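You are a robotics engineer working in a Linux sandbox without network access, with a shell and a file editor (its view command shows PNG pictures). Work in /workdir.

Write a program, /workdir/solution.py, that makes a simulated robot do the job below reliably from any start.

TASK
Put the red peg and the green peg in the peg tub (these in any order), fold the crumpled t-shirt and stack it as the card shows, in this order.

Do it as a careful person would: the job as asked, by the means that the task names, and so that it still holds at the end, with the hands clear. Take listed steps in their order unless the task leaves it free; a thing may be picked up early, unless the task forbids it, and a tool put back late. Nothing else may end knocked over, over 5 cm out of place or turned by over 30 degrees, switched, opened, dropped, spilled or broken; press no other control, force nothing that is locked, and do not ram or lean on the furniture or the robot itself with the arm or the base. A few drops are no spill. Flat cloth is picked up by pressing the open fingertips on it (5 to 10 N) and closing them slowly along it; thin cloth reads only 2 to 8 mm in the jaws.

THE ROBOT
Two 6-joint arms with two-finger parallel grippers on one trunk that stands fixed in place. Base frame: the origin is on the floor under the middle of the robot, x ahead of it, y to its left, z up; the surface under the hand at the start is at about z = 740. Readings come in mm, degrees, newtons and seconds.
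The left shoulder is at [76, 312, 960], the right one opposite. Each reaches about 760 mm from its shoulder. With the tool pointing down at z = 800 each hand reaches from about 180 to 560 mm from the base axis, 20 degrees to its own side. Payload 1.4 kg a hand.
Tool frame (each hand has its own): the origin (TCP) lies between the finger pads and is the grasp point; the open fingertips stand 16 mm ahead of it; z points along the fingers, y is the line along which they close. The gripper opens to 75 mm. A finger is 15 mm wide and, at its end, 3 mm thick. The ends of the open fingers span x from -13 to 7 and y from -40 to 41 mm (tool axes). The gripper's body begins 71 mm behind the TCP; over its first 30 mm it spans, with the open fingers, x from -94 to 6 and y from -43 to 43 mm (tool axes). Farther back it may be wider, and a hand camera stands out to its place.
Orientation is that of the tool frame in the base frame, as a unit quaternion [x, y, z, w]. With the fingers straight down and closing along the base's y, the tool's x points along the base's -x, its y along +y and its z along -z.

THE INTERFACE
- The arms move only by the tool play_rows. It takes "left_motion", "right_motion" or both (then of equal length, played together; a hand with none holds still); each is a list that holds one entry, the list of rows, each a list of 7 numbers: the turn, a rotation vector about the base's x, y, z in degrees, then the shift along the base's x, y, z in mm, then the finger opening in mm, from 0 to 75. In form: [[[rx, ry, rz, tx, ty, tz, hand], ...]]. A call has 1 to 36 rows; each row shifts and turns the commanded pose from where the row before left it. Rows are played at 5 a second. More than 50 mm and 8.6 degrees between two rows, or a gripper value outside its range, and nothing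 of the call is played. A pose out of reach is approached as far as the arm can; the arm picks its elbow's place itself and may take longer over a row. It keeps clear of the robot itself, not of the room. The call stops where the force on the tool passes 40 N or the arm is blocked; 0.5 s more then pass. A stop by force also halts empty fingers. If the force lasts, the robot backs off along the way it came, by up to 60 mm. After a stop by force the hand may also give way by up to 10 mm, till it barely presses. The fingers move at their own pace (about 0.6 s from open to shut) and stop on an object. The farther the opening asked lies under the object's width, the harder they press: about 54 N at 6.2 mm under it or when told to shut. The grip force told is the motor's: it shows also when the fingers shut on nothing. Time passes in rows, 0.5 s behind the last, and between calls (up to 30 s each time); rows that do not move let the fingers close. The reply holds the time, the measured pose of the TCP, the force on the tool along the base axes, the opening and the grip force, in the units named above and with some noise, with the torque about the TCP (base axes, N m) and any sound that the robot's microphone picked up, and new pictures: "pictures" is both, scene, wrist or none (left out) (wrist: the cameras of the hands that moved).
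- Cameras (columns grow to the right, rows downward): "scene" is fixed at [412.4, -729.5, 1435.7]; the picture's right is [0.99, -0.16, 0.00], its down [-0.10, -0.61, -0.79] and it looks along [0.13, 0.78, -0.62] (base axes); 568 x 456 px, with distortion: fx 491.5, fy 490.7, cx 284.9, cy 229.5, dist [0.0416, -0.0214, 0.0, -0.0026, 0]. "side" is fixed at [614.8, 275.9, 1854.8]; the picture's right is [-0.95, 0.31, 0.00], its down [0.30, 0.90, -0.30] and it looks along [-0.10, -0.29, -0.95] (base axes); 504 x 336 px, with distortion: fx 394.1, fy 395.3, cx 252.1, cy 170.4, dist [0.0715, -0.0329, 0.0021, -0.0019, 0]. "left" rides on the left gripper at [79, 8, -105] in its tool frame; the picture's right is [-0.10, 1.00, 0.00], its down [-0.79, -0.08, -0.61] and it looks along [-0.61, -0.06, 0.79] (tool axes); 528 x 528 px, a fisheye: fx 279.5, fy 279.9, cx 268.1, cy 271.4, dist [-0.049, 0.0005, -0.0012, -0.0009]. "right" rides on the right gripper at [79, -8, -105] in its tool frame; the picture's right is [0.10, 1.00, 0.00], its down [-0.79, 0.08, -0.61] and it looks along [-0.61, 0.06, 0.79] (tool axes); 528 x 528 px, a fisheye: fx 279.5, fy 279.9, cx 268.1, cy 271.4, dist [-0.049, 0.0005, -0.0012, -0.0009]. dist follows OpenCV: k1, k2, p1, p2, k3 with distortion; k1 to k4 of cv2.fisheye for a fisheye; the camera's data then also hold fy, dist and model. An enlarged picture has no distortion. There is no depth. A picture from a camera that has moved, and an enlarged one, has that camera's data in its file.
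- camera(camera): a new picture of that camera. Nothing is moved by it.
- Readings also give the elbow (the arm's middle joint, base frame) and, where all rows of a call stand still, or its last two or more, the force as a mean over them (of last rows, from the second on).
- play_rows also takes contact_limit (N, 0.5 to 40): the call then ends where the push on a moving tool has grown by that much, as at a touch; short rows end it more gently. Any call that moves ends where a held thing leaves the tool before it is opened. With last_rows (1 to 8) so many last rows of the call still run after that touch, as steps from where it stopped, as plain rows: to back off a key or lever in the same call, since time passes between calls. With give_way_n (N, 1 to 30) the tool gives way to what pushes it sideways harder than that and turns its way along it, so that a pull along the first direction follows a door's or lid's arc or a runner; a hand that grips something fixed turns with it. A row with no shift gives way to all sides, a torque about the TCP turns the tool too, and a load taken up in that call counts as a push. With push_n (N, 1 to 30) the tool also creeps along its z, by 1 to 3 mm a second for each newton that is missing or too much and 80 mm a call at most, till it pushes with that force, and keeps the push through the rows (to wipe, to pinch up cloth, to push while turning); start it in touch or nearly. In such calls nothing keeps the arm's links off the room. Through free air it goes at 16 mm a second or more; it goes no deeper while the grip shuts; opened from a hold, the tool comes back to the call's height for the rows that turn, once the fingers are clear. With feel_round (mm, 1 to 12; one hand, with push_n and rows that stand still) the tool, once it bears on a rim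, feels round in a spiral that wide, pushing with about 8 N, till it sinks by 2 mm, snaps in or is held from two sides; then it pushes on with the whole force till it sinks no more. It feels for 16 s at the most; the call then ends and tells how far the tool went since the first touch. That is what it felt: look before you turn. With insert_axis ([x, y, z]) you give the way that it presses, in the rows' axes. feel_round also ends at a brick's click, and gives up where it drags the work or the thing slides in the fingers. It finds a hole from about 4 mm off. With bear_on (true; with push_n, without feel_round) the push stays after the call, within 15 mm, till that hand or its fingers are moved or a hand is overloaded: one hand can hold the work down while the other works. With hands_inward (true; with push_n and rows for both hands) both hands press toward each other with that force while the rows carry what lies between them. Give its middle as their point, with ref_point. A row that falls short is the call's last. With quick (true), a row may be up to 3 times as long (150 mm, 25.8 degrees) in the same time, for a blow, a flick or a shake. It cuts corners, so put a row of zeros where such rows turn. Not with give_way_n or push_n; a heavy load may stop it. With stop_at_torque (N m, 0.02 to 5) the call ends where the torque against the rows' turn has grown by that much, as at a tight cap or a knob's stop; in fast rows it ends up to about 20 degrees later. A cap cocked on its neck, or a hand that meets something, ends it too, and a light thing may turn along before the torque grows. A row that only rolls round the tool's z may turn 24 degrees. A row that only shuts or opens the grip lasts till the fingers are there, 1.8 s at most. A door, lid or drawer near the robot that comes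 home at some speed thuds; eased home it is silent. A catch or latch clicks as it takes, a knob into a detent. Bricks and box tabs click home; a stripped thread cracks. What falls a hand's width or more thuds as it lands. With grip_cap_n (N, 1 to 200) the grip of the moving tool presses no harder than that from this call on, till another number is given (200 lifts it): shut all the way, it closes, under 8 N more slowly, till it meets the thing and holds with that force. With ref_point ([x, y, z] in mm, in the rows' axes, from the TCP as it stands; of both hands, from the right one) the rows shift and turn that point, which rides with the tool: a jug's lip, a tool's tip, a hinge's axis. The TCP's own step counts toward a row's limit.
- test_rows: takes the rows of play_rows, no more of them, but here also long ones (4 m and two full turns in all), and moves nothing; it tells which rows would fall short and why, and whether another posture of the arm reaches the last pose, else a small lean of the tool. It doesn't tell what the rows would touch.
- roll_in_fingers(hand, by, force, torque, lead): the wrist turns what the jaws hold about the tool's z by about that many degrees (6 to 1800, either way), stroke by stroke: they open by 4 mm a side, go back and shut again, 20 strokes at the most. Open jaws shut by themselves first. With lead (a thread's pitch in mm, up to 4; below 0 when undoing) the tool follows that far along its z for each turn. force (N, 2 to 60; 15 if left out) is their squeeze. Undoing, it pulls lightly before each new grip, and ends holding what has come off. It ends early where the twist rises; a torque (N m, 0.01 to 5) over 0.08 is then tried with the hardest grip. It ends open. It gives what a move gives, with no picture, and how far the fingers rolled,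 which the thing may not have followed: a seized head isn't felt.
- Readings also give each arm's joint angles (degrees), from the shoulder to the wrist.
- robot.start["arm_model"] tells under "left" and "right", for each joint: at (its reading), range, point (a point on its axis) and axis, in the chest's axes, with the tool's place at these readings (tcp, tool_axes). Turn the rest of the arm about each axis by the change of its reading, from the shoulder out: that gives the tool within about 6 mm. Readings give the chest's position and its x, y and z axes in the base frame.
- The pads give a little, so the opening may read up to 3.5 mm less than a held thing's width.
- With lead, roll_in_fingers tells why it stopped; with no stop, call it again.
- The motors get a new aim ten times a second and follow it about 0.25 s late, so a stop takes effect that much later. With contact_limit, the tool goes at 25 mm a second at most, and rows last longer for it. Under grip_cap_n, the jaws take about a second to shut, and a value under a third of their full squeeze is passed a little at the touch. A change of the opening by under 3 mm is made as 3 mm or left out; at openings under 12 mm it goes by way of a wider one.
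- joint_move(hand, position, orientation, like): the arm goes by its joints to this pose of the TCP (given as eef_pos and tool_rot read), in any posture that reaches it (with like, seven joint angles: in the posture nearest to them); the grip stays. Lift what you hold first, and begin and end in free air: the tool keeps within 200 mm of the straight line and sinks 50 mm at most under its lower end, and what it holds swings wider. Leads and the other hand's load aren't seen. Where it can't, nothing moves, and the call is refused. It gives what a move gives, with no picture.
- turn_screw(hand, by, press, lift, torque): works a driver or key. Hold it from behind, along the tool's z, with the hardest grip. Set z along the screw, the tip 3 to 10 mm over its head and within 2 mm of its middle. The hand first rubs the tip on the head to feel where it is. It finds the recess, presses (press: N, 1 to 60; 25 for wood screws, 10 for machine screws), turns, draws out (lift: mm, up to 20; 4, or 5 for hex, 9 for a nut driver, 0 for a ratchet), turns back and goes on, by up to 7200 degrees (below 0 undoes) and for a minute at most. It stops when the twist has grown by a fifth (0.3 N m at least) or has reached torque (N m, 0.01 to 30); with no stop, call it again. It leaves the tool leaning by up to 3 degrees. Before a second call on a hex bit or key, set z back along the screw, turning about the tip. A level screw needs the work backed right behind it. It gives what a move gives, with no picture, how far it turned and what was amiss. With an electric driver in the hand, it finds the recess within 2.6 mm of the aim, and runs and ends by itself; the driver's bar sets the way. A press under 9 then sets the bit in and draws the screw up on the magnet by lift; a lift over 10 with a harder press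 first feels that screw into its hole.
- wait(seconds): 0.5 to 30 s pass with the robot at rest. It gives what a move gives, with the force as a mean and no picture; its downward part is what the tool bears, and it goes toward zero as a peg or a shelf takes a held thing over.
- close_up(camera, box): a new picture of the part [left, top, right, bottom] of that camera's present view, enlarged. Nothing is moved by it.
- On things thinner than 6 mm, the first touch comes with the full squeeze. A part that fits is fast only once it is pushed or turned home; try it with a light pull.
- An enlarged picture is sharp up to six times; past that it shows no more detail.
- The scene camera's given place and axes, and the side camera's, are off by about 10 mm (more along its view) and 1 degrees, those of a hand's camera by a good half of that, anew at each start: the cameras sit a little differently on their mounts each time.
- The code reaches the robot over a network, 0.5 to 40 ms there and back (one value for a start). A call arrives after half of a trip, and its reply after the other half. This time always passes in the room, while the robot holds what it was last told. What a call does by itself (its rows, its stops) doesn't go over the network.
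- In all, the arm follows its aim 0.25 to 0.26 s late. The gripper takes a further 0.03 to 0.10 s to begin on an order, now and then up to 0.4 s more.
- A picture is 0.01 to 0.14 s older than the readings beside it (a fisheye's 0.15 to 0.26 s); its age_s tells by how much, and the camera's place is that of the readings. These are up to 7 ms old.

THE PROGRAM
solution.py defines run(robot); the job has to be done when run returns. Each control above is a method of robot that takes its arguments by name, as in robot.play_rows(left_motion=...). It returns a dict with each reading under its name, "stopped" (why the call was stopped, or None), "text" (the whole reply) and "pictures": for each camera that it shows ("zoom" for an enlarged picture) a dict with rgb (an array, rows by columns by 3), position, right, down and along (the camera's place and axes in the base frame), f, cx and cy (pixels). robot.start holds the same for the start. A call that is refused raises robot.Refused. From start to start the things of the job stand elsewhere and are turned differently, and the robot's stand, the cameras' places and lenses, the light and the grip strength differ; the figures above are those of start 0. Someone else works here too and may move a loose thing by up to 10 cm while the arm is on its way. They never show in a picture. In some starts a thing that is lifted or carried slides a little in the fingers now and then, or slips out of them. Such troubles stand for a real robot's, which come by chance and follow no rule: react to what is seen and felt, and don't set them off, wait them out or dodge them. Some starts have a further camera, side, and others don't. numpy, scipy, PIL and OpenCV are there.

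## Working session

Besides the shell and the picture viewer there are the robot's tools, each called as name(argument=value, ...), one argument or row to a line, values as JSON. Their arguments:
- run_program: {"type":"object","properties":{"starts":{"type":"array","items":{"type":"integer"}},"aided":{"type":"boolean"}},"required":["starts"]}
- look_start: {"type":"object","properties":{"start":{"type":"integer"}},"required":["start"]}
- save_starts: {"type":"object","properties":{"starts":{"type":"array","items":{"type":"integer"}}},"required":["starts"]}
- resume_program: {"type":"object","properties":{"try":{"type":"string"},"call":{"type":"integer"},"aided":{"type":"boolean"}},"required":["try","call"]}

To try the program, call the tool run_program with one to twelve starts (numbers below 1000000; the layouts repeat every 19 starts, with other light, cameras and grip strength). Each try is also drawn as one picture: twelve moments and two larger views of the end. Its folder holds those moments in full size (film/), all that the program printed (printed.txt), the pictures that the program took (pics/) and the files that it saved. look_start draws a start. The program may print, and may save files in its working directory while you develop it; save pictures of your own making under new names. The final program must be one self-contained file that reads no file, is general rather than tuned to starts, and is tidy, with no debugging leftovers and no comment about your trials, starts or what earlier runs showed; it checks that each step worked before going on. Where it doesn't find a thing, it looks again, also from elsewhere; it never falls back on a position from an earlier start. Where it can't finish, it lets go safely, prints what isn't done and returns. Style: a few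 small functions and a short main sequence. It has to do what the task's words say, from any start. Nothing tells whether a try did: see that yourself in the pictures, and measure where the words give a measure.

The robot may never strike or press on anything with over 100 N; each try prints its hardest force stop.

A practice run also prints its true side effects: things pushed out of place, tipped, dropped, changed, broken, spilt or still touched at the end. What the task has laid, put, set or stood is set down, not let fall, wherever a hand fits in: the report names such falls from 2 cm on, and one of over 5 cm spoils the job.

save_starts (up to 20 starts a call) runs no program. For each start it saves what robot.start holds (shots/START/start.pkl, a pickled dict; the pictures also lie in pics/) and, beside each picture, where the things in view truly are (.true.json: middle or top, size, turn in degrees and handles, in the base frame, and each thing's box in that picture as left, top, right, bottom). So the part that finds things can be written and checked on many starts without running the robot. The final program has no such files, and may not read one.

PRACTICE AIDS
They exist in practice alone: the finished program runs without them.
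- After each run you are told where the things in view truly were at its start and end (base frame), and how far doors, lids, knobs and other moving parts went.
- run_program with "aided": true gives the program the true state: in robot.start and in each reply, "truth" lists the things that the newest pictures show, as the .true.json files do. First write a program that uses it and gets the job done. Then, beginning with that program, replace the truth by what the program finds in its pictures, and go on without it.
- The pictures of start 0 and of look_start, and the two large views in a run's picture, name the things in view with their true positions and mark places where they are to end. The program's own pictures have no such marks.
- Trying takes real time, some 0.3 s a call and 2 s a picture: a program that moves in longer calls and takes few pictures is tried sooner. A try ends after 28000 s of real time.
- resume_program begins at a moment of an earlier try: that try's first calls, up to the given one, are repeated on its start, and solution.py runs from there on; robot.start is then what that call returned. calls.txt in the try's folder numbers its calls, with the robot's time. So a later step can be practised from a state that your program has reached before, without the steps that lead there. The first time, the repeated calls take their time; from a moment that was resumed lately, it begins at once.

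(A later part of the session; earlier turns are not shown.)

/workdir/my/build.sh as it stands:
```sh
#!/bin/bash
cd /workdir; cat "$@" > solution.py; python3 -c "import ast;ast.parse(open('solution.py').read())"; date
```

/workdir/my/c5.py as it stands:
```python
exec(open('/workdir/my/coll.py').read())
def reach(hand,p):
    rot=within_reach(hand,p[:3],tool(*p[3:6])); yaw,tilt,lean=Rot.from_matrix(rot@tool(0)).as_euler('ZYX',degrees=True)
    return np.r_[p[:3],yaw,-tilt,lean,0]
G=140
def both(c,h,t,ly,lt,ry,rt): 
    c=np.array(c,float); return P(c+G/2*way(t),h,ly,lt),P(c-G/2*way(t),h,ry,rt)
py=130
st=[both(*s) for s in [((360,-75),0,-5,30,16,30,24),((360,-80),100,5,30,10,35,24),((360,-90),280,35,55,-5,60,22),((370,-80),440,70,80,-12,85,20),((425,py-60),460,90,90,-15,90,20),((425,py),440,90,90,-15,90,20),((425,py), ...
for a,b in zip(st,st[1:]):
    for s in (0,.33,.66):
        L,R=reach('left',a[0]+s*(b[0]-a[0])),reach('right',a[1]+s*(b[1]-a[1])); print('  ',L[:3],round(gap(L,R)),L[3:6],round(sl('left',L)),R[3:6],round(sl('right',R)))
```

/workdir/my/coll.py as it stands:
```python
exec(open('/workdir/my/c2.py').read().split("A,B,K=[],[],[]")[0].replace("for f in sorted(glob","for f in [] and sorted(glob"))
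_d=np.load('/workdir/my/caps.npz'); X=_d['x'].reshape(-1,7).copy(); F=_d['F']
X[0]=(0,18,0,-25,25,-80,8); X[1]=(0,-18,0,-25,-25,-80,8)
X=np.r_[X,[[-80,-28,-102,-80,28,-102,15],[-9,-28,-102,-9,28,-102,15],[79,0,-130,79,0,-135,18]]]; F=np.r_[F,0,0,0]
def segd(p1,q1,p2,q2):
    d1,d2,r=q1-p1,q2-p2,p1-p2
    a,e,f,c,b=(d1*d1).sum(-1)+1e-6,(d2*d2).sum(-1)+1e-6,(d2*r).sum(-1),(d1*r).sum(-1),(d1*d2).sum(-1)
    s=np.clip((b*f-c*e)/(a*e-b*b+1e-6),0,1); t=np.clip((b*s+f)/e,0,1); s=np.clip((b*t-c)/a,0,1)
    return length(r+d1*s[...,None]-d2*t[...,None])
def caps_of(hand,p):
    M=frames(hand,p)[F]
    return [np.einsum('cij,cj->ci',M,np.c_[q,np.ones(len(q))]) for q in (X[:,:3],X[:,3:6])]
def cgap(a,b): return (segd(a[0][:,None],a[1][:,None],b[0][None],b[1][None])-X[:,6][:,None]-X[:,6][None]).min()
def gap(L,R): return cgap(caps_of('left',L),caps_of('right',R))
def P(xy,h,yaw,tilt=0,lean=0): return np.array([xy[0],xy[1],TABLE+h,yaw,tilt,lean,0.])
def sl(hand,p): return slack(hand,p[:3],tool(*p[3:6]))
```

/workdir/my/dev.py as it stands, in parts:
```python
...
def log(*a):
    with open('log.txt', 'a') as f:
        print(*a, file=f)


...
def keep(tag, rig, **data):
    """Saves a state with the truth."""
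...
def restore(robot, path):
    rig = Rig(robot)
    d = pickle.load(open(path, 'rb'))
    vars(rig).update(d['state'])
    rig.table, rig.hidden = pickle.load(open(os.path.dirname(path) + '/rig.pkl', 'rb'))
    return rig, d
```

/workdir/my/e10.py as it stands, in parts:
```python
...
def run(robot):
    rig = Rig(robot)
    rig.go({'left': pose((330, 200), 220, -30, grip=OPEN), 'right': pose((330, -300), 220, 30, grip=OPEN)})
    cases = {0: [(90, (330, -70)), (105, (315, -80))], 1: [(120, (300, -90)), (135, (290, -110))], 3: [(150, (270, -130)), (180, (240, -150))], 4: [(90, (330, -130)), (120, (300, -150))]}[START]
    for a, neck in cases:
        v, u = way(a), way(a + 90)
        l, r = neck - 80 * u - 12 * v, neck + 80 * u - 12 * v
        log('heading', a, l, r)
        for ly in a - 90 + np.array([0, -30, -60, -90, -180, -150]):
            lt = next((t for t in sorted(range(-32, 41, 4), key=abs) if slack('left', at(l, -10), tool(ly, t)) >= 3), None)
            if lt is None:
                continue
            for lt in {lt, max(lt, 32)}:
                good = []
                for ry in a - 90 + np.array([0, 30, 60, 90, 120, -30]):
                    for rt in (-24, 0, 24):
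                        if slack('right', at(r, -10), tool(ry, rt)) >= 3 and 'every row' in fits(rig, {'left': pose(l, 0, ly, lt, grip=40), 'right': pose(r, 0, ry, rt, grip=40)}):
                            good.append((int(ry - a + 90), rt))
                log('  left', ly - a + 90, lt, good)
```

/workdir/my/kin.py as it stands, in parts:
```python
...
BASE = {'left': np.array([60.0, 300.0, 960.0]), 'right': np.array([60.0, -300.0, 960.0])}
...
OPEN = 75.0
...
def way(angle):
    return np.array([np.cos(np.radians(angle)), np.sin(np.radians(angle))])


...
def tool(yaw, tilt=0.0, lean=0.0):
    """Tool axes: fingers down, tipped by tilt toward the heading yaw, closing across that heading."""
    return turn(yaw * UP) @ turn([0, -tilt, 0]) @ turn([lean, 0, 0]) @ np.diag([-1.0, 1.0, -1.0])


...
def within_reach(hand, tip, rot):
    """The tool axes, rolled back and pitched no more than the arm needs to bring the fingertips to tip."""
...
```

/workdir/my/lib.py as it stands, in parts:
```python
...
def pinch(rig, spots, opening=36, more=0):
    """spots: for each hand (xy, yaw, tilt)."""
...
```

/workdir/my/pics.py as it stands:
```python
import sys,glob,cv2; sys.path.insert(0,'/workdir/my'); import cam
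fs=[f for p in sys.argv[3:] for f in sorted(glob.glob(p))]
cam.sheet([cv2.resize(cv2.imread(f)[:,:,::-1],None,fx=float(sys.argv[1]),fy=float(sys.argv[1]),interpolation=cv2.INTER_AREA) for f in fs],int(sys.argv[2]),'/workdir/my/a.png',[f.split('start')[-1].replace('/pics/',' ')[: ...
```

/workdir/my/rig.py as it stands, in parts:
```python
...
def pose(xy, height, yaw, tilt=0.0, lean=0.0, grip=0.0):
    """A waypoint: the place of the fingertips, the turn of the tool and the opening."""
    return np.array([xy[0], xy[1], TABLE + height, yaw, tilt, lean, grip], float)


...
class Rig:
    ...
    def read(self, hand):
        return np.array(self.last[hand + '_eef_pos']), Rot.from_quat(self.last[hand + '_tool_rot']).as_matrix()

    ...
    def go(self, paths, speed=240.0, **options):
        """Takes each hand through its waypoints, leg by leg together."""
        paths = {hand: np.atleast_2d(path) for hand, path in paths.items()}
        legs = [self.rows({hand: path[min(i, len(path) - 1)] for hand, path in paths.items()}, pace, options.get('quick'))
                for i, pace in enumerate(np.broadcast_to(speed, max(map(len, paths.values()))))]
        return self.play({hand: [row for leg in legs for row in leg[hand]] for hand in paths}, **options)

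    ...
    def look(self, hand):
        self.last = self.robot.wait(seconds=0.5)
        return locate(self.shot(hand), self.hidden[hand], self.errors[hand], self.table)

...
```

```bash
cd /workdir; python3 - <<'EOF'
s=open('my/c5.py').read()
s=s.replace("def both(c,h,t,ly,lt,ry,rt): ","def both(c,h,t,ly,lt,ry,rt,rl=0): ").replace("P(c-G/2*way(t),h,ry,rt)","P(c-G/2*way(t),h,ry,rt,rl)")
s=s.replace("((360,-80),100,5,30,10,35,24),((360,-90),280,35,55,-5,60,22),((370,-80),440,70,80,-12,85,20)","((360,-80),70,0,30,12,30,30,12),((360,-90),280,35,55,-5,60,40,10),((370,-80),440,70,80,-12,85,20)")
open('my/c5.py','w').write(s)
EOF
python3 my/c5.py | head -12
cat > my/e11.py <<'EOF'


def side_view(rig, tag):
    r = rig.robot.camera(camera='scene')
    rig.robot.camera(camera='side') if 'side' in rig.robot.start['pictures'] else 0
    rig.last['truth'] = r['truth']
    keep(tag, rig)


def run(robot):
    rig, d = restore(robot, '/workdir/runs/022_start16/k02_sleeve.pkl')
    l, r = np.array([430., -80]), np.array([290., -64])
    pinch(rig, {'left': (l, 30, 16), 'right': (r, 30, 24)}, 40)
    G = 138

    def path(*steps):
        out = {hand: [] for hand in BASE}
        for c, h, t, ly, lt, ry, rt, *rl in steps:
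            out['left'].append(pose(c + G / 2 * way(t), h, ly, lt))
            out['right'].append(pose(c - G / 2 * way(t), h, ry, rt, *rl))
        return out

    y = 130
    rig.go(path(((360, -80), 70, 0, 30, 12, 30, 30, 12), ((360, -90), 280, 35, 55, -5, 60, 40, 10)), 200)
    side_view(rig, 'half')
    rig.go(path(((370, -80), 440, 70, 80, -12, 85, 20), ((425, y - 60), 460, 90, 90, -15, 90, 20), ((425, y), 440, 90, 90, -15, 90, 20)), 200)
    rig.last = robot.wait(seconds=0.6)
    side_view(rig, 'hang')
    at90 = lambda x, h: ((x, y), h, 90, 88, -15, 90, 22)
    rig.go(path(at90(425, 400), at90(225, 205)), 150)
    side_view(rig, 'mid')
    rig.go(path(at90(235, 175), at90(340, 115), at90(410, 55), at90(425, 30)), 130)
    side_view(rig, 'down')
    ends = {hand: rig.aim[hand].copy() for hand in BASE}
    rig.go({hand: [p + (0, 0, 1, 0, 0, 0, 30), p + (20, 0, 8, 0, 0, 0, 30), p + (25, 0, 100, 0, 0, 0, 30)] for hand, p in ends.items()}, [5.1, 80, 220])
    rig.go({'left': pose((300, 420), 220, 0, grip=OPEN), 'right': pose((400, 60), 230, 50, grip=OPEN)}, 450, quick=True)
    view = rig.look('right')
    rig.last['truth'] = robot.camera(camera='scene')['truth']
    keep('laid', rig, view=view)
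EOF
my/build.sh my/kin.py my/see.py my/rig.py my/dev.py my/lib.py my/e11.py
```

```text
   [430. -81. 740.] 27 [30. 16.  0.] 4 [30. 24.  0.] 5
   [430. -81. 763.] 16 [30. 15. -0.] 2 [30. 26.  4.] 6
   [430. -80. 786.] 2 [30. 14. -1.] 3 [30. 28.  8.] 7
   [430. -80. 810.] -13 [31. 13. -2.] 3 [30. 30. 12.] 8
   [426. -70. 879.] -24 [39.  7. -6.] 3 [40. 33. 11.] 16
   [422. -60. 949.] 1 [ 47.   1. -10.] 3 [50. 37. 11.] 31
   [ 417.  -50. 1020.] 39 [ 53.  -7. -16.] 2 [60. 40. 10.] 29
   [ 410.  -38. 1073.] 35 [ 60. -13. -19.] 2 [68. 33.  7.] 8
   [ 402.  -26. 1126.] 63 [ 66. -19. -23.] 3 [82. 35. -8.] 3
   [ 394.  -14. 1180.] 89 [ 69. -25. -27.] 2 [ 97.  32. -26.] 3
   [ 404.   37. 1187.] 91 [ 74. -26. -27.] 3 [ 99.  34. -26.] 2
   [ 414.   88. 1193.] 96 [ 77. -26. -29.] 3 [102.  36. -29.] 3
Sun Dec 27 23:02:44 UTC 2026
```

resume_program(
  try="022_start16",
  call=131,
  aided=true,
)

```text
start 16: the program ran to its end; ended at 225 s after 16 calls; force stops 0; side effects: none; picture: runs/023_start16/film.png
truly, at the start (base frame, mm): red peg middle [516.0, 502.0, 747.0], turned -102.0 degrees; peg tub top [601.0, 369.0, 744.0], turned -85.0 degrees; green peg middle [550.0, 220.0, 747.0], turned -38.0 degrees; yellow t-shirt middle [496.0, 47.0, 768.0], its own corners (two of the hem, then the upper outer ends) [[495.0, -10.0, 741.0], [404.0, 62.0, 742.0], [402.0, 55.0, 742.0], [548.0, 42.0, 741.0]], the middle of its top edge [531.0, 113.0, 745.0], 19% lying open; folded yellow t-shirt middle [335.0, 381.0, 771.0], turned -87.0 degrees; folded yellow t-shirt middle [348.0, 375.0, 750.0], turned -89.0 degrees
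truly, at the end (base frame, mm): red peg middle [516.0, 502.0, 747.0], turned -102.0 degrees; peg tub top [601.0, 369.0, 744.0], turned -85.0 degrees; green peg middle [550.0, 220.0, 747.0], turned -38.0 degrees; yellow t-shirt middle [347.0, -245.0, 749.0], its own corners (two of the hem, then the upper outer ends) [[410.0, -467.0, 748.0], [271.0, -466.0, 764.0], [342.0, -147.0, 759.0], [348.0, -131.0, 766.0]], the middle of its top edge [325.0, -48.0, 742.0], 54% lying open; folded yellow t-shirt middle [335.0, 381.0, 771.0], turned -87.0 degrees; folded yellow t-shirt middle [348.0, 375.0, 750.0], turned -89.0 degrees; peg tub middle [601.0, 369.0, 762.0], turned -85.0 degrees; folding card middle [787.0, 205.0, 873.0], turned -85.0 degrees
```

```bash
cd /workdir; cut -c1-420 runs/023_start16/log.txt
```

```text
pinch {'left': (array([430., -80.]), 30, 16), 'right': (array([290., -64.]), 30, 24)}
  [206.4|138] l [389  15 892] e[-39  94  12   6   9 -15] F[ 4  0 -2] w46.8 f0 r [ 291 -102  927] e[  4 -37  45  -8   6  20] F[-2 -7  0] w46.8 f0 left hand out of reach, approached as far as the arm can: row 4 (row 4: the arm would meet the other arm; short by 13.0 mm and 2.0 degrees) stops so far: 1
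  [207.7|140] l [393  16 868] e[-36  96 141   4   5 -14] F[-1  7 -4] w39.6 f0 r [292 -98 896] e[  4 -34 167  -6   5  14] F[ 0 -6  6] w39.4 f0 left hand out of reach, approached as far as the arm can: row 1 (row 1: the arm would meet the other arm; short by 22.0 mm and 2.0 degrees) stops so far: 1
  [210.2|142] l [ 392  -67 1003] e[-25 -18 -17   5   0  -3] F[-14   7 -11] w0.0 f42 r [ 342 -115 1030] e[37 14  9  4 -9 -2] F[ 9 -1  6] w0.0 f38 stops so far: 1
## 1 half t=210.2 open 0.54 top 786.0 [[410, -467, 748], [271, -466, 764], [342, -147, 759], [348, -131, 766], [325, -48, 742]]
  [212.2|145] l [ 403  -47 1170] e[ -20 -245  -10   -2    3  -10] F[ 1 -1  0] w0.0 f42 r [ 345 -130 1150] e[ -78 -188  -27  -11   11   -6] F[ 2 -1  2] w0.0 f38 left hand out of reach, approached as far as the arm can: row 7 (row 7: joint 6 at its end (1 is at the shoulder); short by 8.0 mm and 2.0 degrees) stops so far: 1
## 2 hang t=213.3 open 0.54 top 786.0 [[410, -467, 748], [271, -466, 764], [342, -147, 759], [348, -131, 766], [325, -48, 742]]
  [217.8|150] l [224 198 950] e[-1 -1  5 -1  0  0] F[2 1 2] w0.0 f42 r [223  59 945] e[-2 -2  0  0  0  0] F[3 3 3] w0.0 f38 stops so far: 1
## 3 mid t=217.8 open 0.54 top 786.0 [[410, -467, 748], [271, -466, 764], [342, -147, 759], [348, -131, 766], [325, -48, 742]]
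  [220.9|154] l [423 198 774] e[-2 -1  4 -1  0  0] F[-5 -1  2] w0.0 f43 r [421  59 772] e[-4 -2  3 -1  0  0] F[3 3 1] w0.0 f38 stops so far: 1
## 4 down t=220.9 open 0.54 top 786.0 [[410, -467, 748], [271, -466, 764], [342, -147, 759], [348, -131, 766], [325, -48, 742]]
  [222.7|156] l [447 199 870] e[-3  0  0 -1  0  0] F[-5 -1 -2] w30.0 f0 r [447  58 868] e[-3 -3 -2 -1  0  0] F[-9 -7 -2] w30.0 f0 stops so far: 1
  [224.0|158] l [301 418 963] e[ 1 -2  3  0  0  0] F[4 1 2] w74.9 f0 r [396  59 967] e[-4 -1 -3 -1  1  1] F[-5 -7 -4] w74.9 f0 stops so far: 1
locate 47 [-1.   0.5 -0.2 -0.4 -3.5 -1. ] 0.28
## 5 laid t=225.0 open 0.54 top 786.0 [[410, -467, 748], [271, -466, 764], [342, -147, 759], [348, -131, 766], [325, -48, 742]]
```

View /workdir/runs/023_start16/film.png

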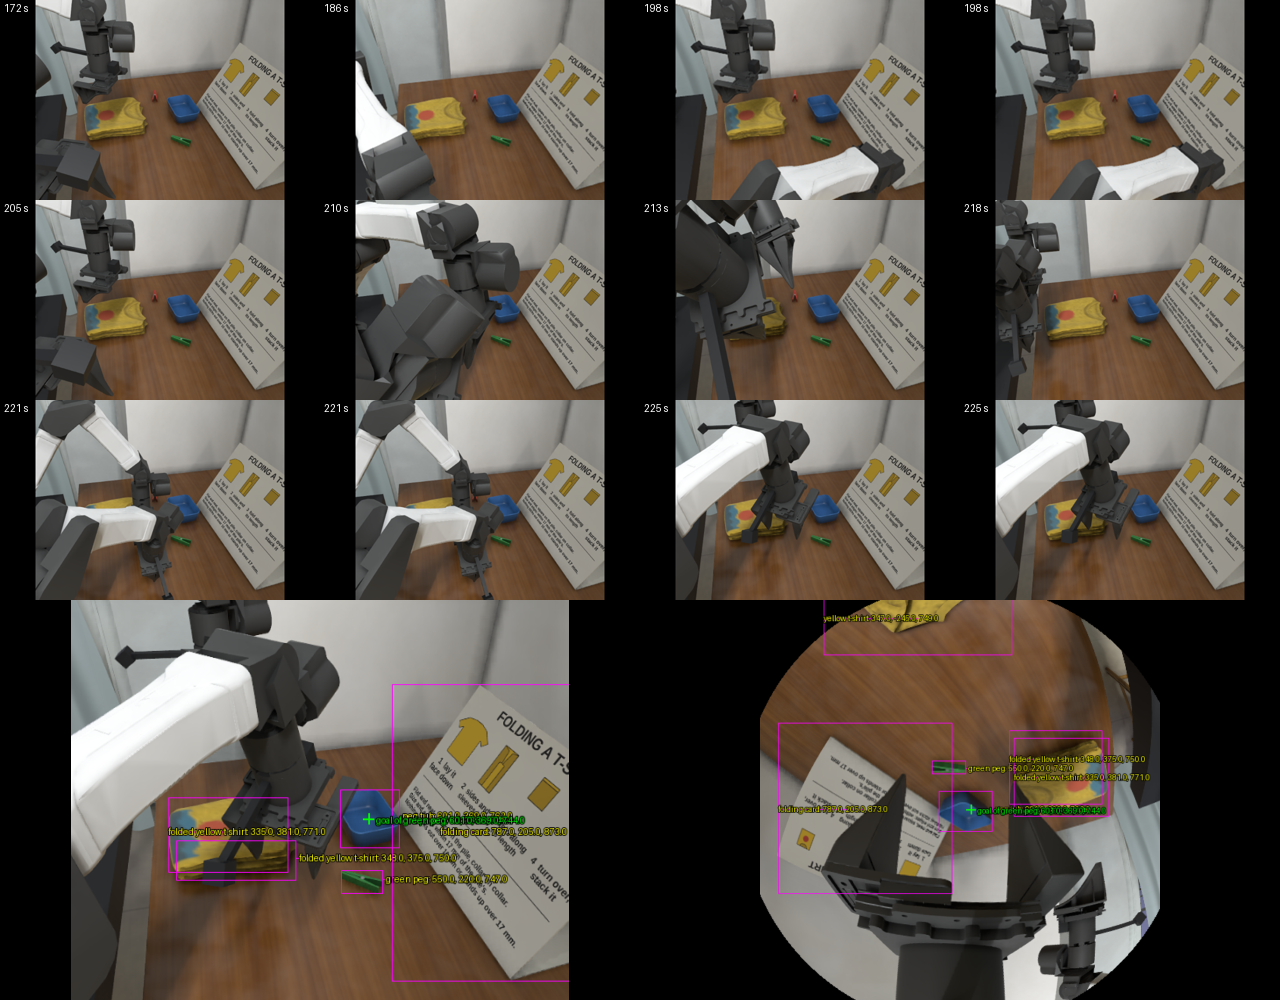

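```bash
cd /workdir; cat > my/c4.py <<'EOF'
exec(open('/workdir/my/coll.py').read())
def reach(hand,p):
    rot=within_reach(hand,p[:3],tool(*p[3:6])); yaw,tilt,lean=Rot.from_matrix(rot@tool(0)).as_euler('ZYX',degrees=True)
    return np.r_[p[:3],yaw,-tilt,lean,0]
import sys
cases=[((455,-85),(285,-85)),((475,-85),(305,-85)),((495,-100),(325,-100)),((465,-70),(297,-100))] if len(sys.argv)<2 else [eval(sys.argv[1])]
Lo=[(ly,lt,ll) for ly in (-180,-160,-30,-15,0,15,30) for lt in range(-32,41,8) for ll in (0,-12,12)]
Ro=[(ry,rt,rl) for ry in (-30,-15,0,15,30,45) for rt in range(-32,37,8) for rl in (0,)]
def table(hand,opts,xy):
    ok=[sl(hand,P(xy,-8,*o))>=3 for o in opts]
    return [[caps_of(hand,reach(hand,P(xy,h,*o))) for h in (-8,70)] if k else None for o,k in zip(opts,ok)]
for l,r in cases:
    A,B=table('left',Lo,l),table('right',Ro,r); out=[]
    for lo,a in zip(Lo,A):
        for ro,b in zip(Ro,B):
            if a and b:
                g=min(cgap(p,q) for p,q in zip(a,b)); off=lambda y:abs((y+90)%180-90)
                out.append((off(lo[0])+off(ro[0])+.5*(abs(lo[1])+abs(ro[1]))+abs(lo[2])-2*min(g,45),lo,ro,round(g)))
    out.sort(); print(l,r)
    for o in out[:8]: print('    ',o)
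EOF
python3 my/c4.py; python3 my/c4.py "((432,-82),(288,-68))"
```

```text
(455, -85) (285, -85)
     (6.0, (-15, 16, -12), (45, 32, 0), 45)
     (9.0, (-30, 16, 0), (45, 32, 0), 47)
     (10.0, (-15, 24, -12), (45, 32, 0), 46)
     (np.float64(15.332346867707031), (-30, 24, 0), (45, 32, 0), 44)
     (np.float64(16.096422355206187), (-15, 32, -12), (45, 32, 0), 44)
     (17.0, (-30, 16, -12), (45, 24, 0), 56)
     (np.float64(17.533850366221145), (-30, 16, -12), (30, 16, 0), 35)
     (np.float64(18.632329023785516), (-30, 16, -12), (0, 8, 0), 18)
(475, -85) (305, -85)
     (-24.0, (-30, 24, -12), (0, 24, 0), 45)
     (-9.0, (-30, 24, -12), (15, 24, 0), 48)
     (np.float64(-8.130961057051053), (-15, 16, -12), (30, 32, 0), 45)
     (-2.0, (-30, 24, 0), (30, 32, 0), 46)
     (np.float64(-0.8170485633485214), (-15, 24, -12), (30, 32, 0), 43)
     (np.float64(2.4783309835631684), (-30, 24, -12), (-15, 24, 0), 39)
     (6.0, (-30, 24, -12), (30, 24, 0), 46)
     (6.0, (-15, 16, -12), (45, 32, 0), 45)
(495, -100) (325, -100)
     (-20.0, (-30, 24, -12), (0, 32, 0), 61)
     (-16.0, (-30, 32, -12), (0, 32, 0), 49)
     (np.float64(-14.0189005411099), (-30, 24, -12), (0, 24, 0), 40)
     (np.float64(-11.515226321838043), (-15, 24, -12), (0, 32, 0), 33)
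     (-9.0, (-30, 24, -12), (15, 24, 0), 46)
     (np.float64(-7.042472448729001), (-15, 32, -12), (0, 32, 0), 33)
     (-5.0, (-30, 24, -12), (-15, 32, 0), 54)
     (-5.0, (-30, 24, -12), (15, 32, 0), 65)
(465, -70) (297, -100)
     (-32.0, (-30, 16, -12), (0, 16, 0), 48)
     (np.float64(-24.583381636885917), (-15, 16, -12), (-15, 16, 0), 41)
     (np.float64(-20.532195290889078), (0, 8, -12), (30, 32, 0), 41)
     (-17.0, (-30, 16, -12), (-15, 16, 0), 47)
     (-17.0, (-30, 16, -12), (15, 16, 0), 49)
     (np.float64(-16.408142132160933), (-15, 16, -12), (0, 16, 0), 30)
     (np.float64(-13.960532595024866), (0, 8, -12), (-30, 0, 0), 30)
     (-13.0, (-15, 16, -12), (-30, 24, 0), 46)
(432, -82) (288, -68)
     (21.0, (-30, 16, -12), (45, 32, 0), 47)
     (np.float64(21.16840581224537), (0, 16, 0), (0, 8, 0), -5)
     (np.float64(28.304130151232016), (-30, 24, -12), (45, 32, 0), 43)
     (np.float64(28.918546643543408), (-30, 16, -12), (-30, 24, 0), 32)
     (np.float64(32.4001683356684), (30, -16, -12), (0, 8, 0), 11)
     (np.float64(35.41188358805671), (0, 16, 0), (-15, 8, 0), -4)
     (np.float64(35.95318152431413), (15, 16, 0), (0, 8, 0), -4)
     (np.float64(37.41929003794604), (-15, 16, 0), (0, 8, 0), -5)
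```

```bash
cd /workdir; python3 - <<'EOF'
s=open('my/e11.py').read()
s=s.replace("""    l, r = np.array([430., -80]), np.array([290., -64])
    pinch(rig, {'left': (l, 30, 16), 'right': (r, 30, 24)}, 40)
""","""    l, r = np.array([431., -82]), np.array([290., -66])
    rig.go({'left': pose(l + (0, 170), 150, -30, 16, -12, 40), 'right': pose(r + (0, -110), 150, 45, 32, 0, 40)}, 450, quick=True)
    steps = ((90, 40), (34, 40), (-6, 40), (-7, 40), (-12, 0), (-10, 0))
    if not rig.go({'left': [pose(l, h, -30, 16, -12, g) for h, g in steps], 'right': [pose(r, h, 45, 32, 0, g) for h, g in steps]}, speed=[220, 220, 70, 5.1, 5.1, 5.1]):
        return
""")
s=s.replace("c, h, t, ly, lt, ry, rt, *rl in","c, h, t, ly, lt, ry, rt, *ll in").replace("h, ly, lt))","h, ly, lt, *ll))").replace("ry, rt, *rl))","ry, rt))")
s=s.replace("rig.go(path(((360, -80), 70, 0, 30, 12, 30, 30, 12), ((360, -90), 280, 35, 55, -5, 60, 40, 10)), 200)","if not rig.go(path(((360, -80), 70, 0, -30, 18, 48, 34, -12), ((360, -90), 280, 35, 0, 15, 75, 36, -22)), 200):\n        return")
s=s.replace("((370, -80), 440, 70, 80, -12, 85, 20), ((425, y - 60), 460, 90, 90, -15, 90, 20), ((425, y), 440, 90, 90, -15, 90, 20)","((370, -80), 440, 70, 40, 0, 105, 25, -15), ((425, y - 60), 460, 90, 60, -15, 120, 22), ((425, y), 440, 90, 60, -15, 120, 22)")
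s=s.replace("88, -15, 90, 22)","60, -15, 120, 25)")
open('my/e11.py','w').write(s)
s=open('my/c5.py').read()
s=s[:s.index('def both')]+'''def both(c,h,t,ly,lt,ry,rt,ll=0): 
    c=np.array(c,float); return P(c+G/2*way(t),h,ly,lt,ll),P(c-G/2*way(t),h,ry,rt)
y=130
at90 = lambda x, h: ((x, y), h, 90, 60, -15, 120, 25)
st=[both(*s) for s in [((360,-75),0,-5,-30,16,45,32,-12),((360, -80), 70, 0, -30, 18, 48, 34, -12), ((360, -90), 280, 35, 0, 15, 75, 36, -22),((370, -80), 440, 70, 40, 0, 105, 25, -15), ((425, y - 60), 460, 90, 60, -15, 120, 22), ((425, y), 440, 90, 60, -15, 120, 22),at90(225,205),at90(340,115),at90(425,30)]]
'''+s[s.index('for a,b in zip'):]
open('my/c5.py','w').write(s)
EOF
python3 my/c5.py
```

```text
   [430. -81. 740.] 45 [-30.  16. -12.] 20 [45. 32.  0.] 11
   [430. -81. 763.] 50 [-30.  17. -12.] 21 [46. 33. -0.] 10
   [430. -80. 786.] 54 [-30.  17. -12.] 21 [47. 33. -0.] 10
   [430. -80. 810.] 59 [-30.  18. -12.] 20 [48. 34.  0.] 11
   [426. -70. 879.] 66 [-20.  17. -15.] 18 [57. 35. -0.] 19
   [422. -60. 949.] 75 [-10.  16. -19.] 14 [66. 35.  0.] 32
   [ 417.  -50. 1020.] 90 [ -0.  15. -22.] 6 [75. 36. -0.] 26
   [ 410.  -38. 1073.] 81 [ 14.  13. -25.] 2 [85. 32.  0.] 4
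   [ 402.  -26. 1126.] 96 [ 28.  10. -32.] 2 [104.  35. -18.] 3
   [ 394.  -14. 1180.] 108 [ 41.   3. -39.] 3 [121.  28. -36.] 3
   [ 404.   37. 1187.] 107 [ 45.  -1. -39.] 3 [126.  27. -36.] 2
   [ 414.   88. 1193.] 108 [ 49.  -5. -40.] 3 [131.  25. -39.] 3
   [ 425.  140. 1200.] 111 [ 52.  -7. -42.] 3 [138.  22. -45.] 3
   [ 425.  160. 1193.] 111 [ 52.  -5. -41.] 2 [138.  24. -46.] 3
   [ 425.  180. 1187.] 110 [ 53.  -4. -40.] 3 [139.  25. -46.] 3
   [ 425.  200. 1180.] 110 [ 54.  -2. -39.] 2 [139.  26. -46.] 2
   [ 359.  200. 1102.] 96 [ 55.  -9. -25.] 2 [130.  29. -23.] 3
   [ 293.  200. 1025.] 57 [ 58. -14.  -8.] 2 [121.  25.  -3.] 2
   [225. 200. 945.] 40 [ 60. -15.  -0.] 13 [120.  25.  -0.] 26
   [263. 200. 915.] 40 [ 60. -15.  -0.] 21 [120.  25.  -0.] 29
   [301. 200. 886.] 40 [ 60. -15.  -0.] 27 [120.  25.  -0.] 30
   [340. 200. 855.] 40 [ 60. -15.  -0.] 31 [120.  25.  -0.] 31
   [368. 200. 827.] 40 [ 60. -15.  -0.] 34 [120.  25.  -0.] 31
   [396. 200. 799.] 40 [ 60. -15.  -0.] 36 [120.  25.  -0.] 24
```

```bash
cd /workdir; my/build.sh my/kin.py my/see.py my/rig.py my/dev.py my/lib.py my/e11.py
```

```text
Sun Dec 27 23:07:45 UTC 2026
```

resume_program(
  try="022_start16",
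  call=131,
  aided=true,
)

```text
start 16: the program ran to its end; ended at 209 s after 2 calls; force stops 1, the hardest at 40 N; side effects: school tee is still touched; picture: runs/024_start16/film.png
truly, at the start (base frame, mm): red peg middle [516.0, 502.0, 747.0], turned -102.0 degrees; peg tub top [601.0, 369.0, 744.0], turned -85.0 degrees; green peg middle [550.0, 220.0, 747.0], turned -38.0 degrees; yellow t-shirt middle [496.0, 47.0, 768.0], its own corners (two of the hem, then the upper outer ends) [[495.0, -10.0, 741.0], [404.0, 62.0, 742.0], [402.0, 55.0, 742.0], [548.0, 42.0, 741.0]], the middle of its top edge [531.0, 113.0, 745.0], 19% lying open; folded yellow t-shirt middle [335.0, 381.0, 771.0], turned -87.0 degrees; folded yellow t-shirt middle [348.0, 375.0, 750.0], turned -89.0 degrees
truly, at the end (base frame, mm): red peg middle [516.0, 502.0, 747.0], turned -102.0 degrees; peg tub top [601.0, 369.0, 744.0], turned -85.0 degrees; green peg middle [550.0, 220.0, 747.0], turned -38.0 degrees; yellow t-shirt middle [348.0, -242.0, 748.0], its own corners (two of the hem, then the upper outer ends) [[407.0, -465.0, 748.0], [269.0, -461.0, 764.0], [344.0, -144.0, 759.0], [350.0, -128.0, 766.0]], the middle of its top edge [330.0, -45.0, 742.0], 54% lying open; folded yellow t-shirt middle [348.0, 375.0, 750.0], turned -89.0 degrees; folded yellow t-shirt middle [335.0, 381.0, 771.0], turned -87.0 degrees
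```

```bash
cd /workdir; cut -c1-520 runs/024_start16/log.txt; cat runs/024_start16/printed.txt | tail -5; ls runs/024_start16/film; python3 my/pics.py 1 2 'runs/024_start16/film/1[01]*'
```

```text
  [206.5|4] l [427  92 888] e[-4  4 -2  0  0  0] F[ 2 -1  0] w39.6 f0 r [ 290 -176  893] e[0 0 3 0 0 0] F[4 1 3] w39.8 f0 stops so far: 1
  [209.2|13] l [430 -84 750] e[-1 -1 20  0  0  0] F[ 2 -1  1] w39.6 f0 r [296 -63 747] e[ 6  2 16  1 -1  0] F[1 1 0] w39.8 f0 stops so far: 2, the hardest at 40 N stopped in row 11 (left hand): the force on the tool passed its limit at 40 N (the readings are from after the stop); the commanded pose is now the measured one
00_205s.png
01_205s.png
02_205s.png
03_205s.png
04_205s.png
05_205s.png
06_205s.png
07_205s.png
08_205s.png
09_209s.png
10_209s.png
11_209s.png
```

View /workdir/runs/024_start16/film.png

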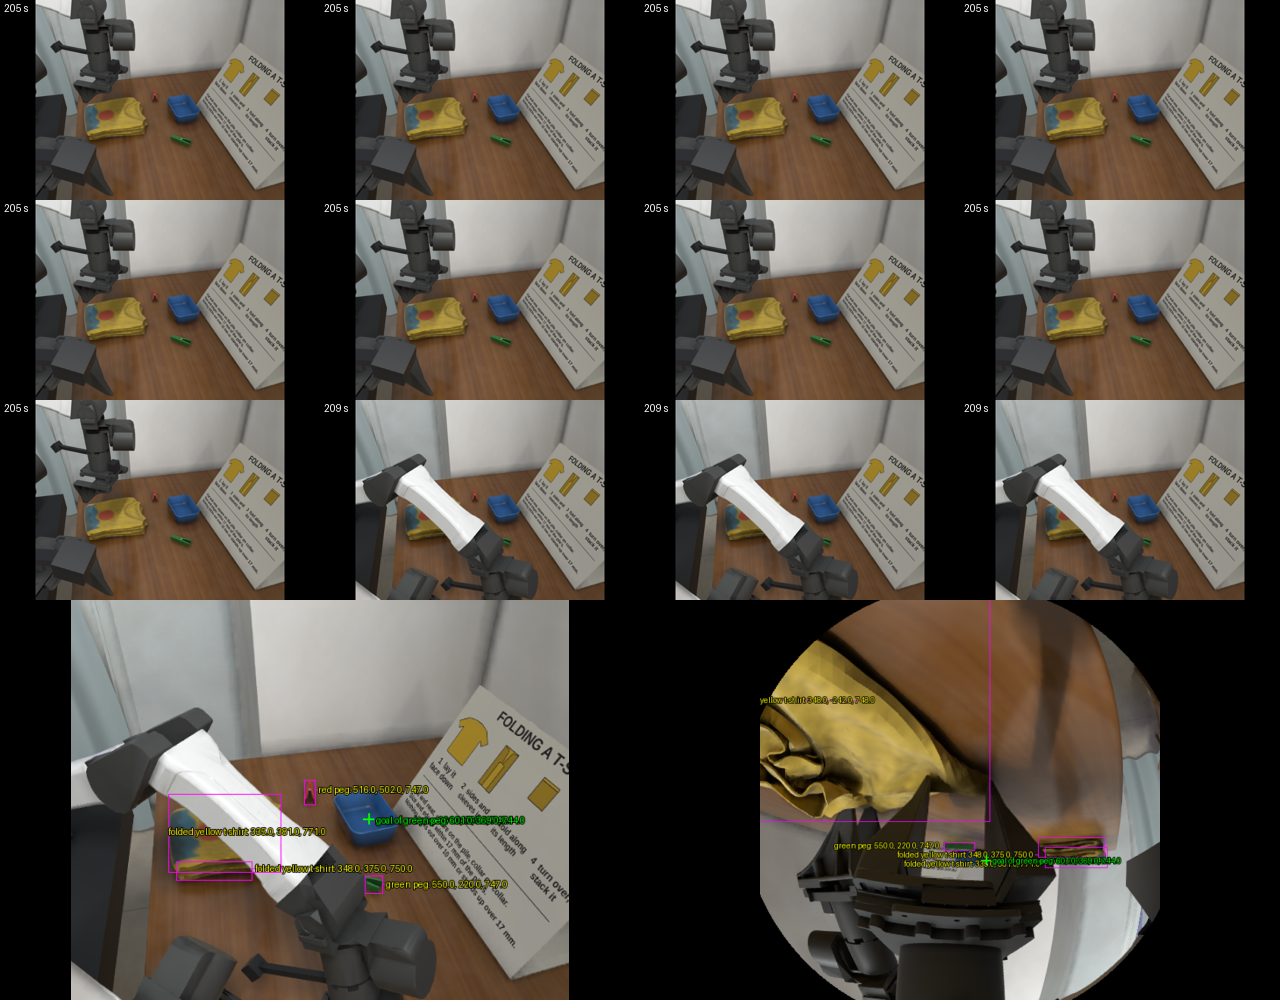

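```bash
cd /workdir; grep -l push_n runs/*/solution.py | head; grep -n push_n my/*.py | cut -c1-220; for f in runs/003_start7 runs/004_start0; do ls $f; head -c 3500 $f/log.txt 2>/dev/null || head -c 3500 $f/printed.txt; done
```

```text
runs/004_start0/solution.py
runs/004_start13/solution.py
runs/004_start18/solution.py
runs/004_start3/solution.py
runs/005_start0/solution.py
runs/005_start1/solution.py
runs/005_start13/solution.py
runs/005_start14/solution.py
runs/005_start16/solution.py
runs/005_start18/solution.py
my/e2.py:46:    rig.play({hand: [[0, 0, 0, 0, 0, 0.01, g] for g in [opening] * 4 + [opening * .75, opening * .5, opening * .25, 0, 0, 0]]}, push_n=force)
my/motion.py:81:                if self.last['stopped'] or 'push_n' in options or np.linalg.norm(self.pose(hand)[0] - self.aim[hand][0]) > 15:
calls.txt
film
film.png
pics
printed.txt
solution.py
start real 0.0 t 0.0 [315.7, -237.2, 977.1] [  0.  179.9   0.5] F [0.0, 0.3, 0.0] w 75.1 0.0 None
zero real 0.8 t 0.7 [315.8, -237.4, 977.1] [  0.2 179.9   0.5] F [-0.6, -1.1, 0.1] w 75.1 0.2 None
zero real 0.7 t 1.4 [315.8, -237.4, 977.1] [  0.2 179.9   0.5] F [-0.5, -0.6, -0.3] w 75.1 0.1 None
zero real 0.5 t 2.1 [315.8, -237.4, 977.1] [  0.2 179.9   0.5] F [-0.4, -0.1, 0.4] w 75.1 0.2 None
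time_s: 2.1
left_eef_pos: [287.6, 419.7, 976.5]
left_tool_rot: [0.0, 1.0, 0.004, 0.001]
left_force: [-0.1, 0.3, -0.4]
left_mean force: [0.07, -0.03, 0.28]
left_moment: [-0.02, -0.02, 0.0]
left_grip_width: 75.1
left_finger_force: 0.1
left_joint angles: [-23.6, 5.1, 0.0, 100.0, 74.6, 90.3, -23.6]
left_elbow: [99.8, 316.9, 1223.0]
right_eef_pos: [315.8, -237.4, 977.1]
right_tool_rot: [0.001, 1.0, 0.003, 0.001]
right_force: [-0.4, -0.1, 0.4]
right_mean force: [-0.11, 0.02, 0.0]
right_moment: [-0.04, 0.0, 0.01]
right_grip_width: 75.1
right_finger_force: 0.2
right_joint angles: [11.6, 7.2, 0.0, 97.5, 75.1, 89.7, 11.7]
right_elbow: [112.1, -289.0, 1222.1]
right joints allow a turn about the tool's z of: [110.0, -140.0]
chest position: [0.1, -0.1, 960.0]
chest axes: [[1.0, 0.0, 0.0], [0.0, 1.0, 0.0], [0.0, 0.0, 1.0]]
x+50 real 0.8 t 3.0 [364.3, -235.7, 978.2] [  0.2 179.7   0.7] F [-7.2, -0.8, -3.1] w 75.1 0.1 None
zero real 0.6 t 3.7 [365.0, -235.7, 978.5] [  0.2 179.7   0.7] F [-0.8, -0.8, -1.2] w 75.1 0.0 None
x-50 real 0.8 t 4.6 [315.1, -238.5, 976.8] [  -0.  -179.8   -0.5] F [4.5, -0.2, 2.7] w 75.1 0.1 None
zero real 0.5 t 5.3 [314.8, -238.6, 976.8] [  -0.  -179.7   -0.5] F [1.2, 0.5, 0.8] w 75.1 0.2 None
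z-50 real 1.4 t 6.2 [315.3, -237.8, 929.8] [  0.  179.5   0.7] F [0.0, -0.2, 2.3] w 75.1 0.1 None
zero real 0.5 t 7.0 [315.1, -238.1, 929.9] [  0.  179.5   0.7] F [0.1, 0.6, 1.2] w 75.1 0.1 None
z+50 real 0.7 t 7.8 [313.6, -236.0, 973.8] [   0.2 -179.5   -0.5] F [-1.5, -0.6, -1.6] w 75.1 0.1 None
zero real 0.6 t 8.6 [313.8, -236.0, 973.7] [   0.2 -179.5   -0.5] F [-0.1, -0.4, -0.8] w 75.1 0.0 None
y+2 real 0.5 t 9.2 [314.6, -233.8, 974.5] [   0.2 -179.8   -0.5] F [0.1, 0.0, -0.7] w 75.1 0.1 None
y+2 real 0.6 t 9.9 [315.0, -232.7, 974.8] [  -0.  -179.9   -0.5] F [-1.8, -1.0, -1.8] w 75.1 0.1 None
y+2 real 0.5 t 10.7 [315.4, -230.5, 976.2] [  0.  179.8   0.7] F [-1.6, -0.7, -0.5] w 75.1 0.0 None
y+2 real 1.1 t 11.4 [315.9, -229.3, 977.0] [  0.  179.7   0.7] F [-0.1, -1.9, -0.4] w 75.1 0.0 None
over real 2.6 t 13.1 [467.6, -247.7, 862.1] [  0.2 179.7   0.4] F [-7.5, 0.7, -1.5] w 59.8 0.1 None
down real 7.8 t 15.0 [469.7, -248.1, 796.1] [  0.2 179.7   0.4] F [1.0, 0.3, 2.1] w 59.8 0.2 None
shut real 32.2 t 20.9 [468.6, -248.8, 792.4] [  0.  179.8   0.5] F [-0.8, 0.0, 0.3] w 2.0 10.6 None
time_s: 20.9
left_eef_pos: [287.6, 419.7, 976.5]
left_tool_rot: [0.0, 1.0, 0.004, 0.001]
left_force: [0.4, 0.9, -0.4]
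left_mean force: [0.09, -0.13, 0.05]
left_moment: [0.01, -0.02, -0.01]
left_grip_width: 75.1
left_finger_force: 0.1
left_joint angles: [-23.6, 5.1, 0.0, 100.0, 74.6, 90.3, -23.6]
left_elbow: [99.8, 316.9, 1223.0]
right_eef_pos: [468.6, -248.8, 792.4]
right_tool_rot: [0.0, 1.0, 0.003, 0.002]
right_force: [-0.8, 0.0, 0.3]
right_mean force: [0.58, 0.17, 0.35]
right_moment: [0.02, 0.02, -0.03]
right_grip_width: 2.0
right_finger_force: 10.6
right_joint angles: [6.3, 49.8, 0.0, 76.7, 53.2, 89.6, 6.3]
right_elbow: [280.1, -275.9, 1129.9]
right joints allow a turn about the tool's z of: [110.0, -130.0]
chest position: [0.1, -0.1, 960.0]
chest axes: [[1.0, 0.0, 0.ba.pkl
calib.pkl
calls.txt
film
film.png
pics
printed.txt
solution.py
wall 19:32:59
  [2|1] l [ 260.  300. 1001.] e[ 0. -0.  1.] w75.0 f0 F[ 0.  0. -2.] 
  [3|2] l [ 297.  251. 1001.] e[-3.  1.  1.] w75.0 f0 F[-5.  3. -3.] r [ 330. -119. 1000.] e[ 0.  1. -0.] w75.0 f0 F[-4. -2. -2.] 
  [4|6] l [396. 246. 900.] e[-4. -4.  0.] w75.0 f0 F[-7.  1. -1.] r [ 400. -100.  899.] e[ 0. -0. -1.] w75.0 f0 F[-6. -4. -1.] 
  [6|10] l [400. 248. 898.] e[ 0. -2. -2.] w75.0 f0 F[ 2.  1. -0.] r [ 400. -149.  899.] e[-0.  1. -1.] w75.0 f0 F[ 3.  2. -0.] 
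  [10|17] l [399. 251. 899.] e[-1.  1. -1.] w75.0 f0 F[-1. -1. -1.] r [ 400. -148.  899.] e[-0.  2. -1.] w75.0 f0 F[4. 1. 1.] 
  [12|23] l [500. 247. 863.] e[ 0. -3.  3.] w75.0 f0 F[2. 1. 1.] r [ 501. -102.  883.] e[ 1. -2.  3.] w75.0 f0 F[-2. -1.  0.] 
  [14|28] l [ 452.  203. 1002.] e[2. 3. 2.] w75.0 f0 F[-6.  2. -4.] r [ 451. -197.  998.] e[ 1.  3. -2.] w75.0 f0 F[-1.  1. -2.] 
  [16|32] l [331. 201. 852.] e[1. 1. 2.] w75.0 f0 F[-6.  1.  0.] r [ 330. -150.  885.] e[-0.  0.  5.] w75.0 f0 F[-4. -2.  1.] 
  [17|37] l [260. 328. 997.] e[-0. -2. -3.] w75.0 f0 F[-1. -2. -2.] r [ 331. -300.  998.] e[ 1.  0. -2.] w75.0 f0 F[ 1.  0. -0.] 
  [20|59] r [ 426. -102.  793.] e[4. 1. 3.] w50.0 f0 F[5. 2. 1.] 
  [25|118] r [ 424. -102.  791.] e[1. 1. 1.] w2.5 f12 F[-2. -0.  0.] 
  [30|179] r [ 401. -250. 1293.] e[ 1.  0. -7.] w2.5 f12 F[-3. -1. -7.] l [299. 201. 953.] e[-1.  1.  3.] w75.0 f0 F[0. 1. 1.] 
{'name': 'yellow t-shirt', 'centre': [425.0, -246.0, 1156.0], 'corners': [[321.0, -205.0, 1073.0], [341.0, -297.0, 1131.0], [498.0, -300.0, 1160.0], [529.0, -175.0, 1098.0]], 'top_z': 1310.0, 'own_corners': [[488.0, -307.0, 1119.0], [378.0, -308.0, 1077.0], [383.0, -291.0, 1032.0], [509.0, -234.0, 1066.0]], 'lies_open': 0.16, 'neck': [422.0, -199.0, 1080.0]}
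  [34|247] r [ 397. -547.  800.] e[-3.  3.  0.] w2.5 f12 F[-9.  5.  1.] 
{'name': 'yellow t-shirt', 'centre': [403.0, -414.0, 761.0], 'corners': [[334.0, -305.0, 771.0], [277.0, -431.0, 756.0], [417.0, -557.0, 787.0], [551.0, -349.0, 761.0]], 'top_z': 799.0, 'own_corners': [[431.0, -411.0, 742.0], [322.0, -376.0, 742.0], [344.0, -355.0, 741.0], [498.0, -347.0, 741.0]], 'lies_open': 0.32, 'neck': [449.0, -334.0, 756.0]}
wall 19:37:16
```

```bash
cd /workdir; python3 - <<'EOF'
import glob,re
import numpy as np
# press statistics from all logs: line after 'pinch'
rows=[]
for f in sorted(glob.glob('runs/0*/log.txt')):
    L=open(f).read().split('\n')
    for i,l in enumerate(L):
        if l.startswith('pinch') and i+2<len(L):
            sp=re.findall(r"'(left|right)': \(array\(\[ *([-\d.]+) *, *([-\d.]+) *\]\), (?:np.float64\()?([-\d.]+)\)?, ([-\d]+)",l)
            for h,x,y,yaw,t in sp:
                m=re.search(h[0]+r" \[ *(-?\d+) +(-?\d+) +(-?\d+)\] e\[([^\]]*)\] F\[([^\]]*)\] w([\d.]+)",L[i+2])
                if m:
                    b=np.array([60,300 if h=='left' else -300]); p=np.array([float(x),float(y)]); d=p-b; r=np.linalg.norm(d); be=np.degrees(np.arctan2(d[1],d[0]))
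                    e=np.array(m.group(4).split(),float); F=np.array(m.group(5).split(),float)
                    rows.append((h[0],int(r),int(float(yaw)-be),int(t),int(m.group(3))-740,int(e[2]),int(e[:2]@d/r),int(F[2]),int(F[:2]@d/r),m.group(6),'STOP' if 'stopped' in L[i+2] else '',f[5:16]))
rows.sort(key=lambda r:r[1])
print('hand r relyaw tilt h ez erad Fz Frad w')
for r in rows[::2]: print(*r)
print([r for r in rows if r[10]])
EOF
```

```text
hand r relyaw tilt h ez erad Fz Frad w
r 155 -98 0 0 12 6 29 -1 6.7  008_start16
r 255 -49 0 2 11 9 12 1 2.4  014_start16
r 255 -49 0 2 11 8 12 0 2.4  022_start16
r 260 -50 0 2 11 12 11 0 2.9  013_start16
r 284 -39 0 2 13 6 9 0 3.1  007_start16
r 317 60 0 169 181 5 0 3 35.9  007_start1/
r 321 55 0 3 15 6 7 0 7.3  007_start2/
r 325 5 0 2 14 3 8 0 3.5  007_start2/
r 334 -45 0 2 14 7 7 0 2.4  007_start2/
r 348 15 24 149 160 -15 1 1 40.3  020_start16
r 361 -9 0 4 16 4 8 0 0.0  007_start5/
r 365 -15 0 146 157 -30 2 3 36.3  007_start1/
r 373 -35 0 5 17 1 9 2 3.1  007_start5/
r 392 -9 0 106 118 -19 0 -7 36.0  007_start8/
r 415 -25 0 5 17 3 5 -2 3.1  007_start13
r 425 -39 0 4 16 1 5 0 0.0  007_start13
r 431 -35 0 13 25 -28 2 4 7.6 STOP 007_start3/
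l 446 75 0 147 159 -88 -1 -2 35.9  007_start1/
l 447 -59 0 108 120 -77 -2 -5 36.0  007_start15
l 451 -40 0 129 141 -44 -2 1 35.6 STOP 007_start14
r 461 -20 0 6 17 3 6 2 1.5  007_start0/
r 462 -40 0 7 19 3 6 1 1.8  007_start2/
l 465 40 0 4 16 6 5 2 3.0  007_start1/
r 472 -40 0 3 15 2 4 2 0.0  007_start15
l 473 -19 0 104 115 -69 -1 -3 35.7  007_start8/
l 484 110 -24 9 21 14 6 0 4.1  012_start16
l 484 109 -24 10 21 10 7 -3 4.3  014_start16
l 484 109 -24 10 21 11 6 0 4.1  022_start16
r 491 -74 0 3 15 0 7 0 2.4  013_start16
r 493 -70 0 5 17 2 6 0 2.6  014_start16
r 506 -80 0 3 15 1 3 1 1.9  012_start16
r 512 -35 8 4 16 3 4 0 0.0  007_start1/
r 517 -29 8 5 17 2 6 0 0.0  007_start14
l 530 75 16 128 141 -93 -4 -5 39.6  023_start16
l 538 9 8 153 166 -82 0 -2 40.1  020_start16
l 562 35 20 9 21 11 4 -6 4.0  007_start14
l 567 -5 20 7 19 8 5 9 2.6  011_start16
l 585 39 28 18 29 14 5 -2 6.5  007_start15
l 588 9 24 9 20 8 4 0 3.6  007_start0/
l 622 -30 36 14 25 15 4 -3 2.4  007_start16
l 633 -10 36 8 19 12 2 1 3.2  007_start0/
[('r', 165, 5, -20, 5, 17, 0, 0, 0, '36.0', 'STOP', '009_start16'), ('r', 318, -50, 0, 134, 146, -7, -1, 0, '36.4', 'STOP', '007_start14'), ('r', 353, 55, 0, 110, 122, -13, 1, 1, '36.0', 'STOP', '007_start8/'), ('r', 391, -4, 0, 11, 23, 3, 1, 0, '7.1', 'STOP', '007_start18'), ('r', 431, -35, 0, 13, 25, -28, 2, 4, '7.6', 'STOP', '007_start3/'), ('l', 451, -40, 0, 129, 141, -44, -2, 1, '35.6', 'STOP', '007_start14'), ('l', 478, -84, 0, 97, 109, -76, 0, 0, '36.0', 'STOP', '007_start8/')]
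```

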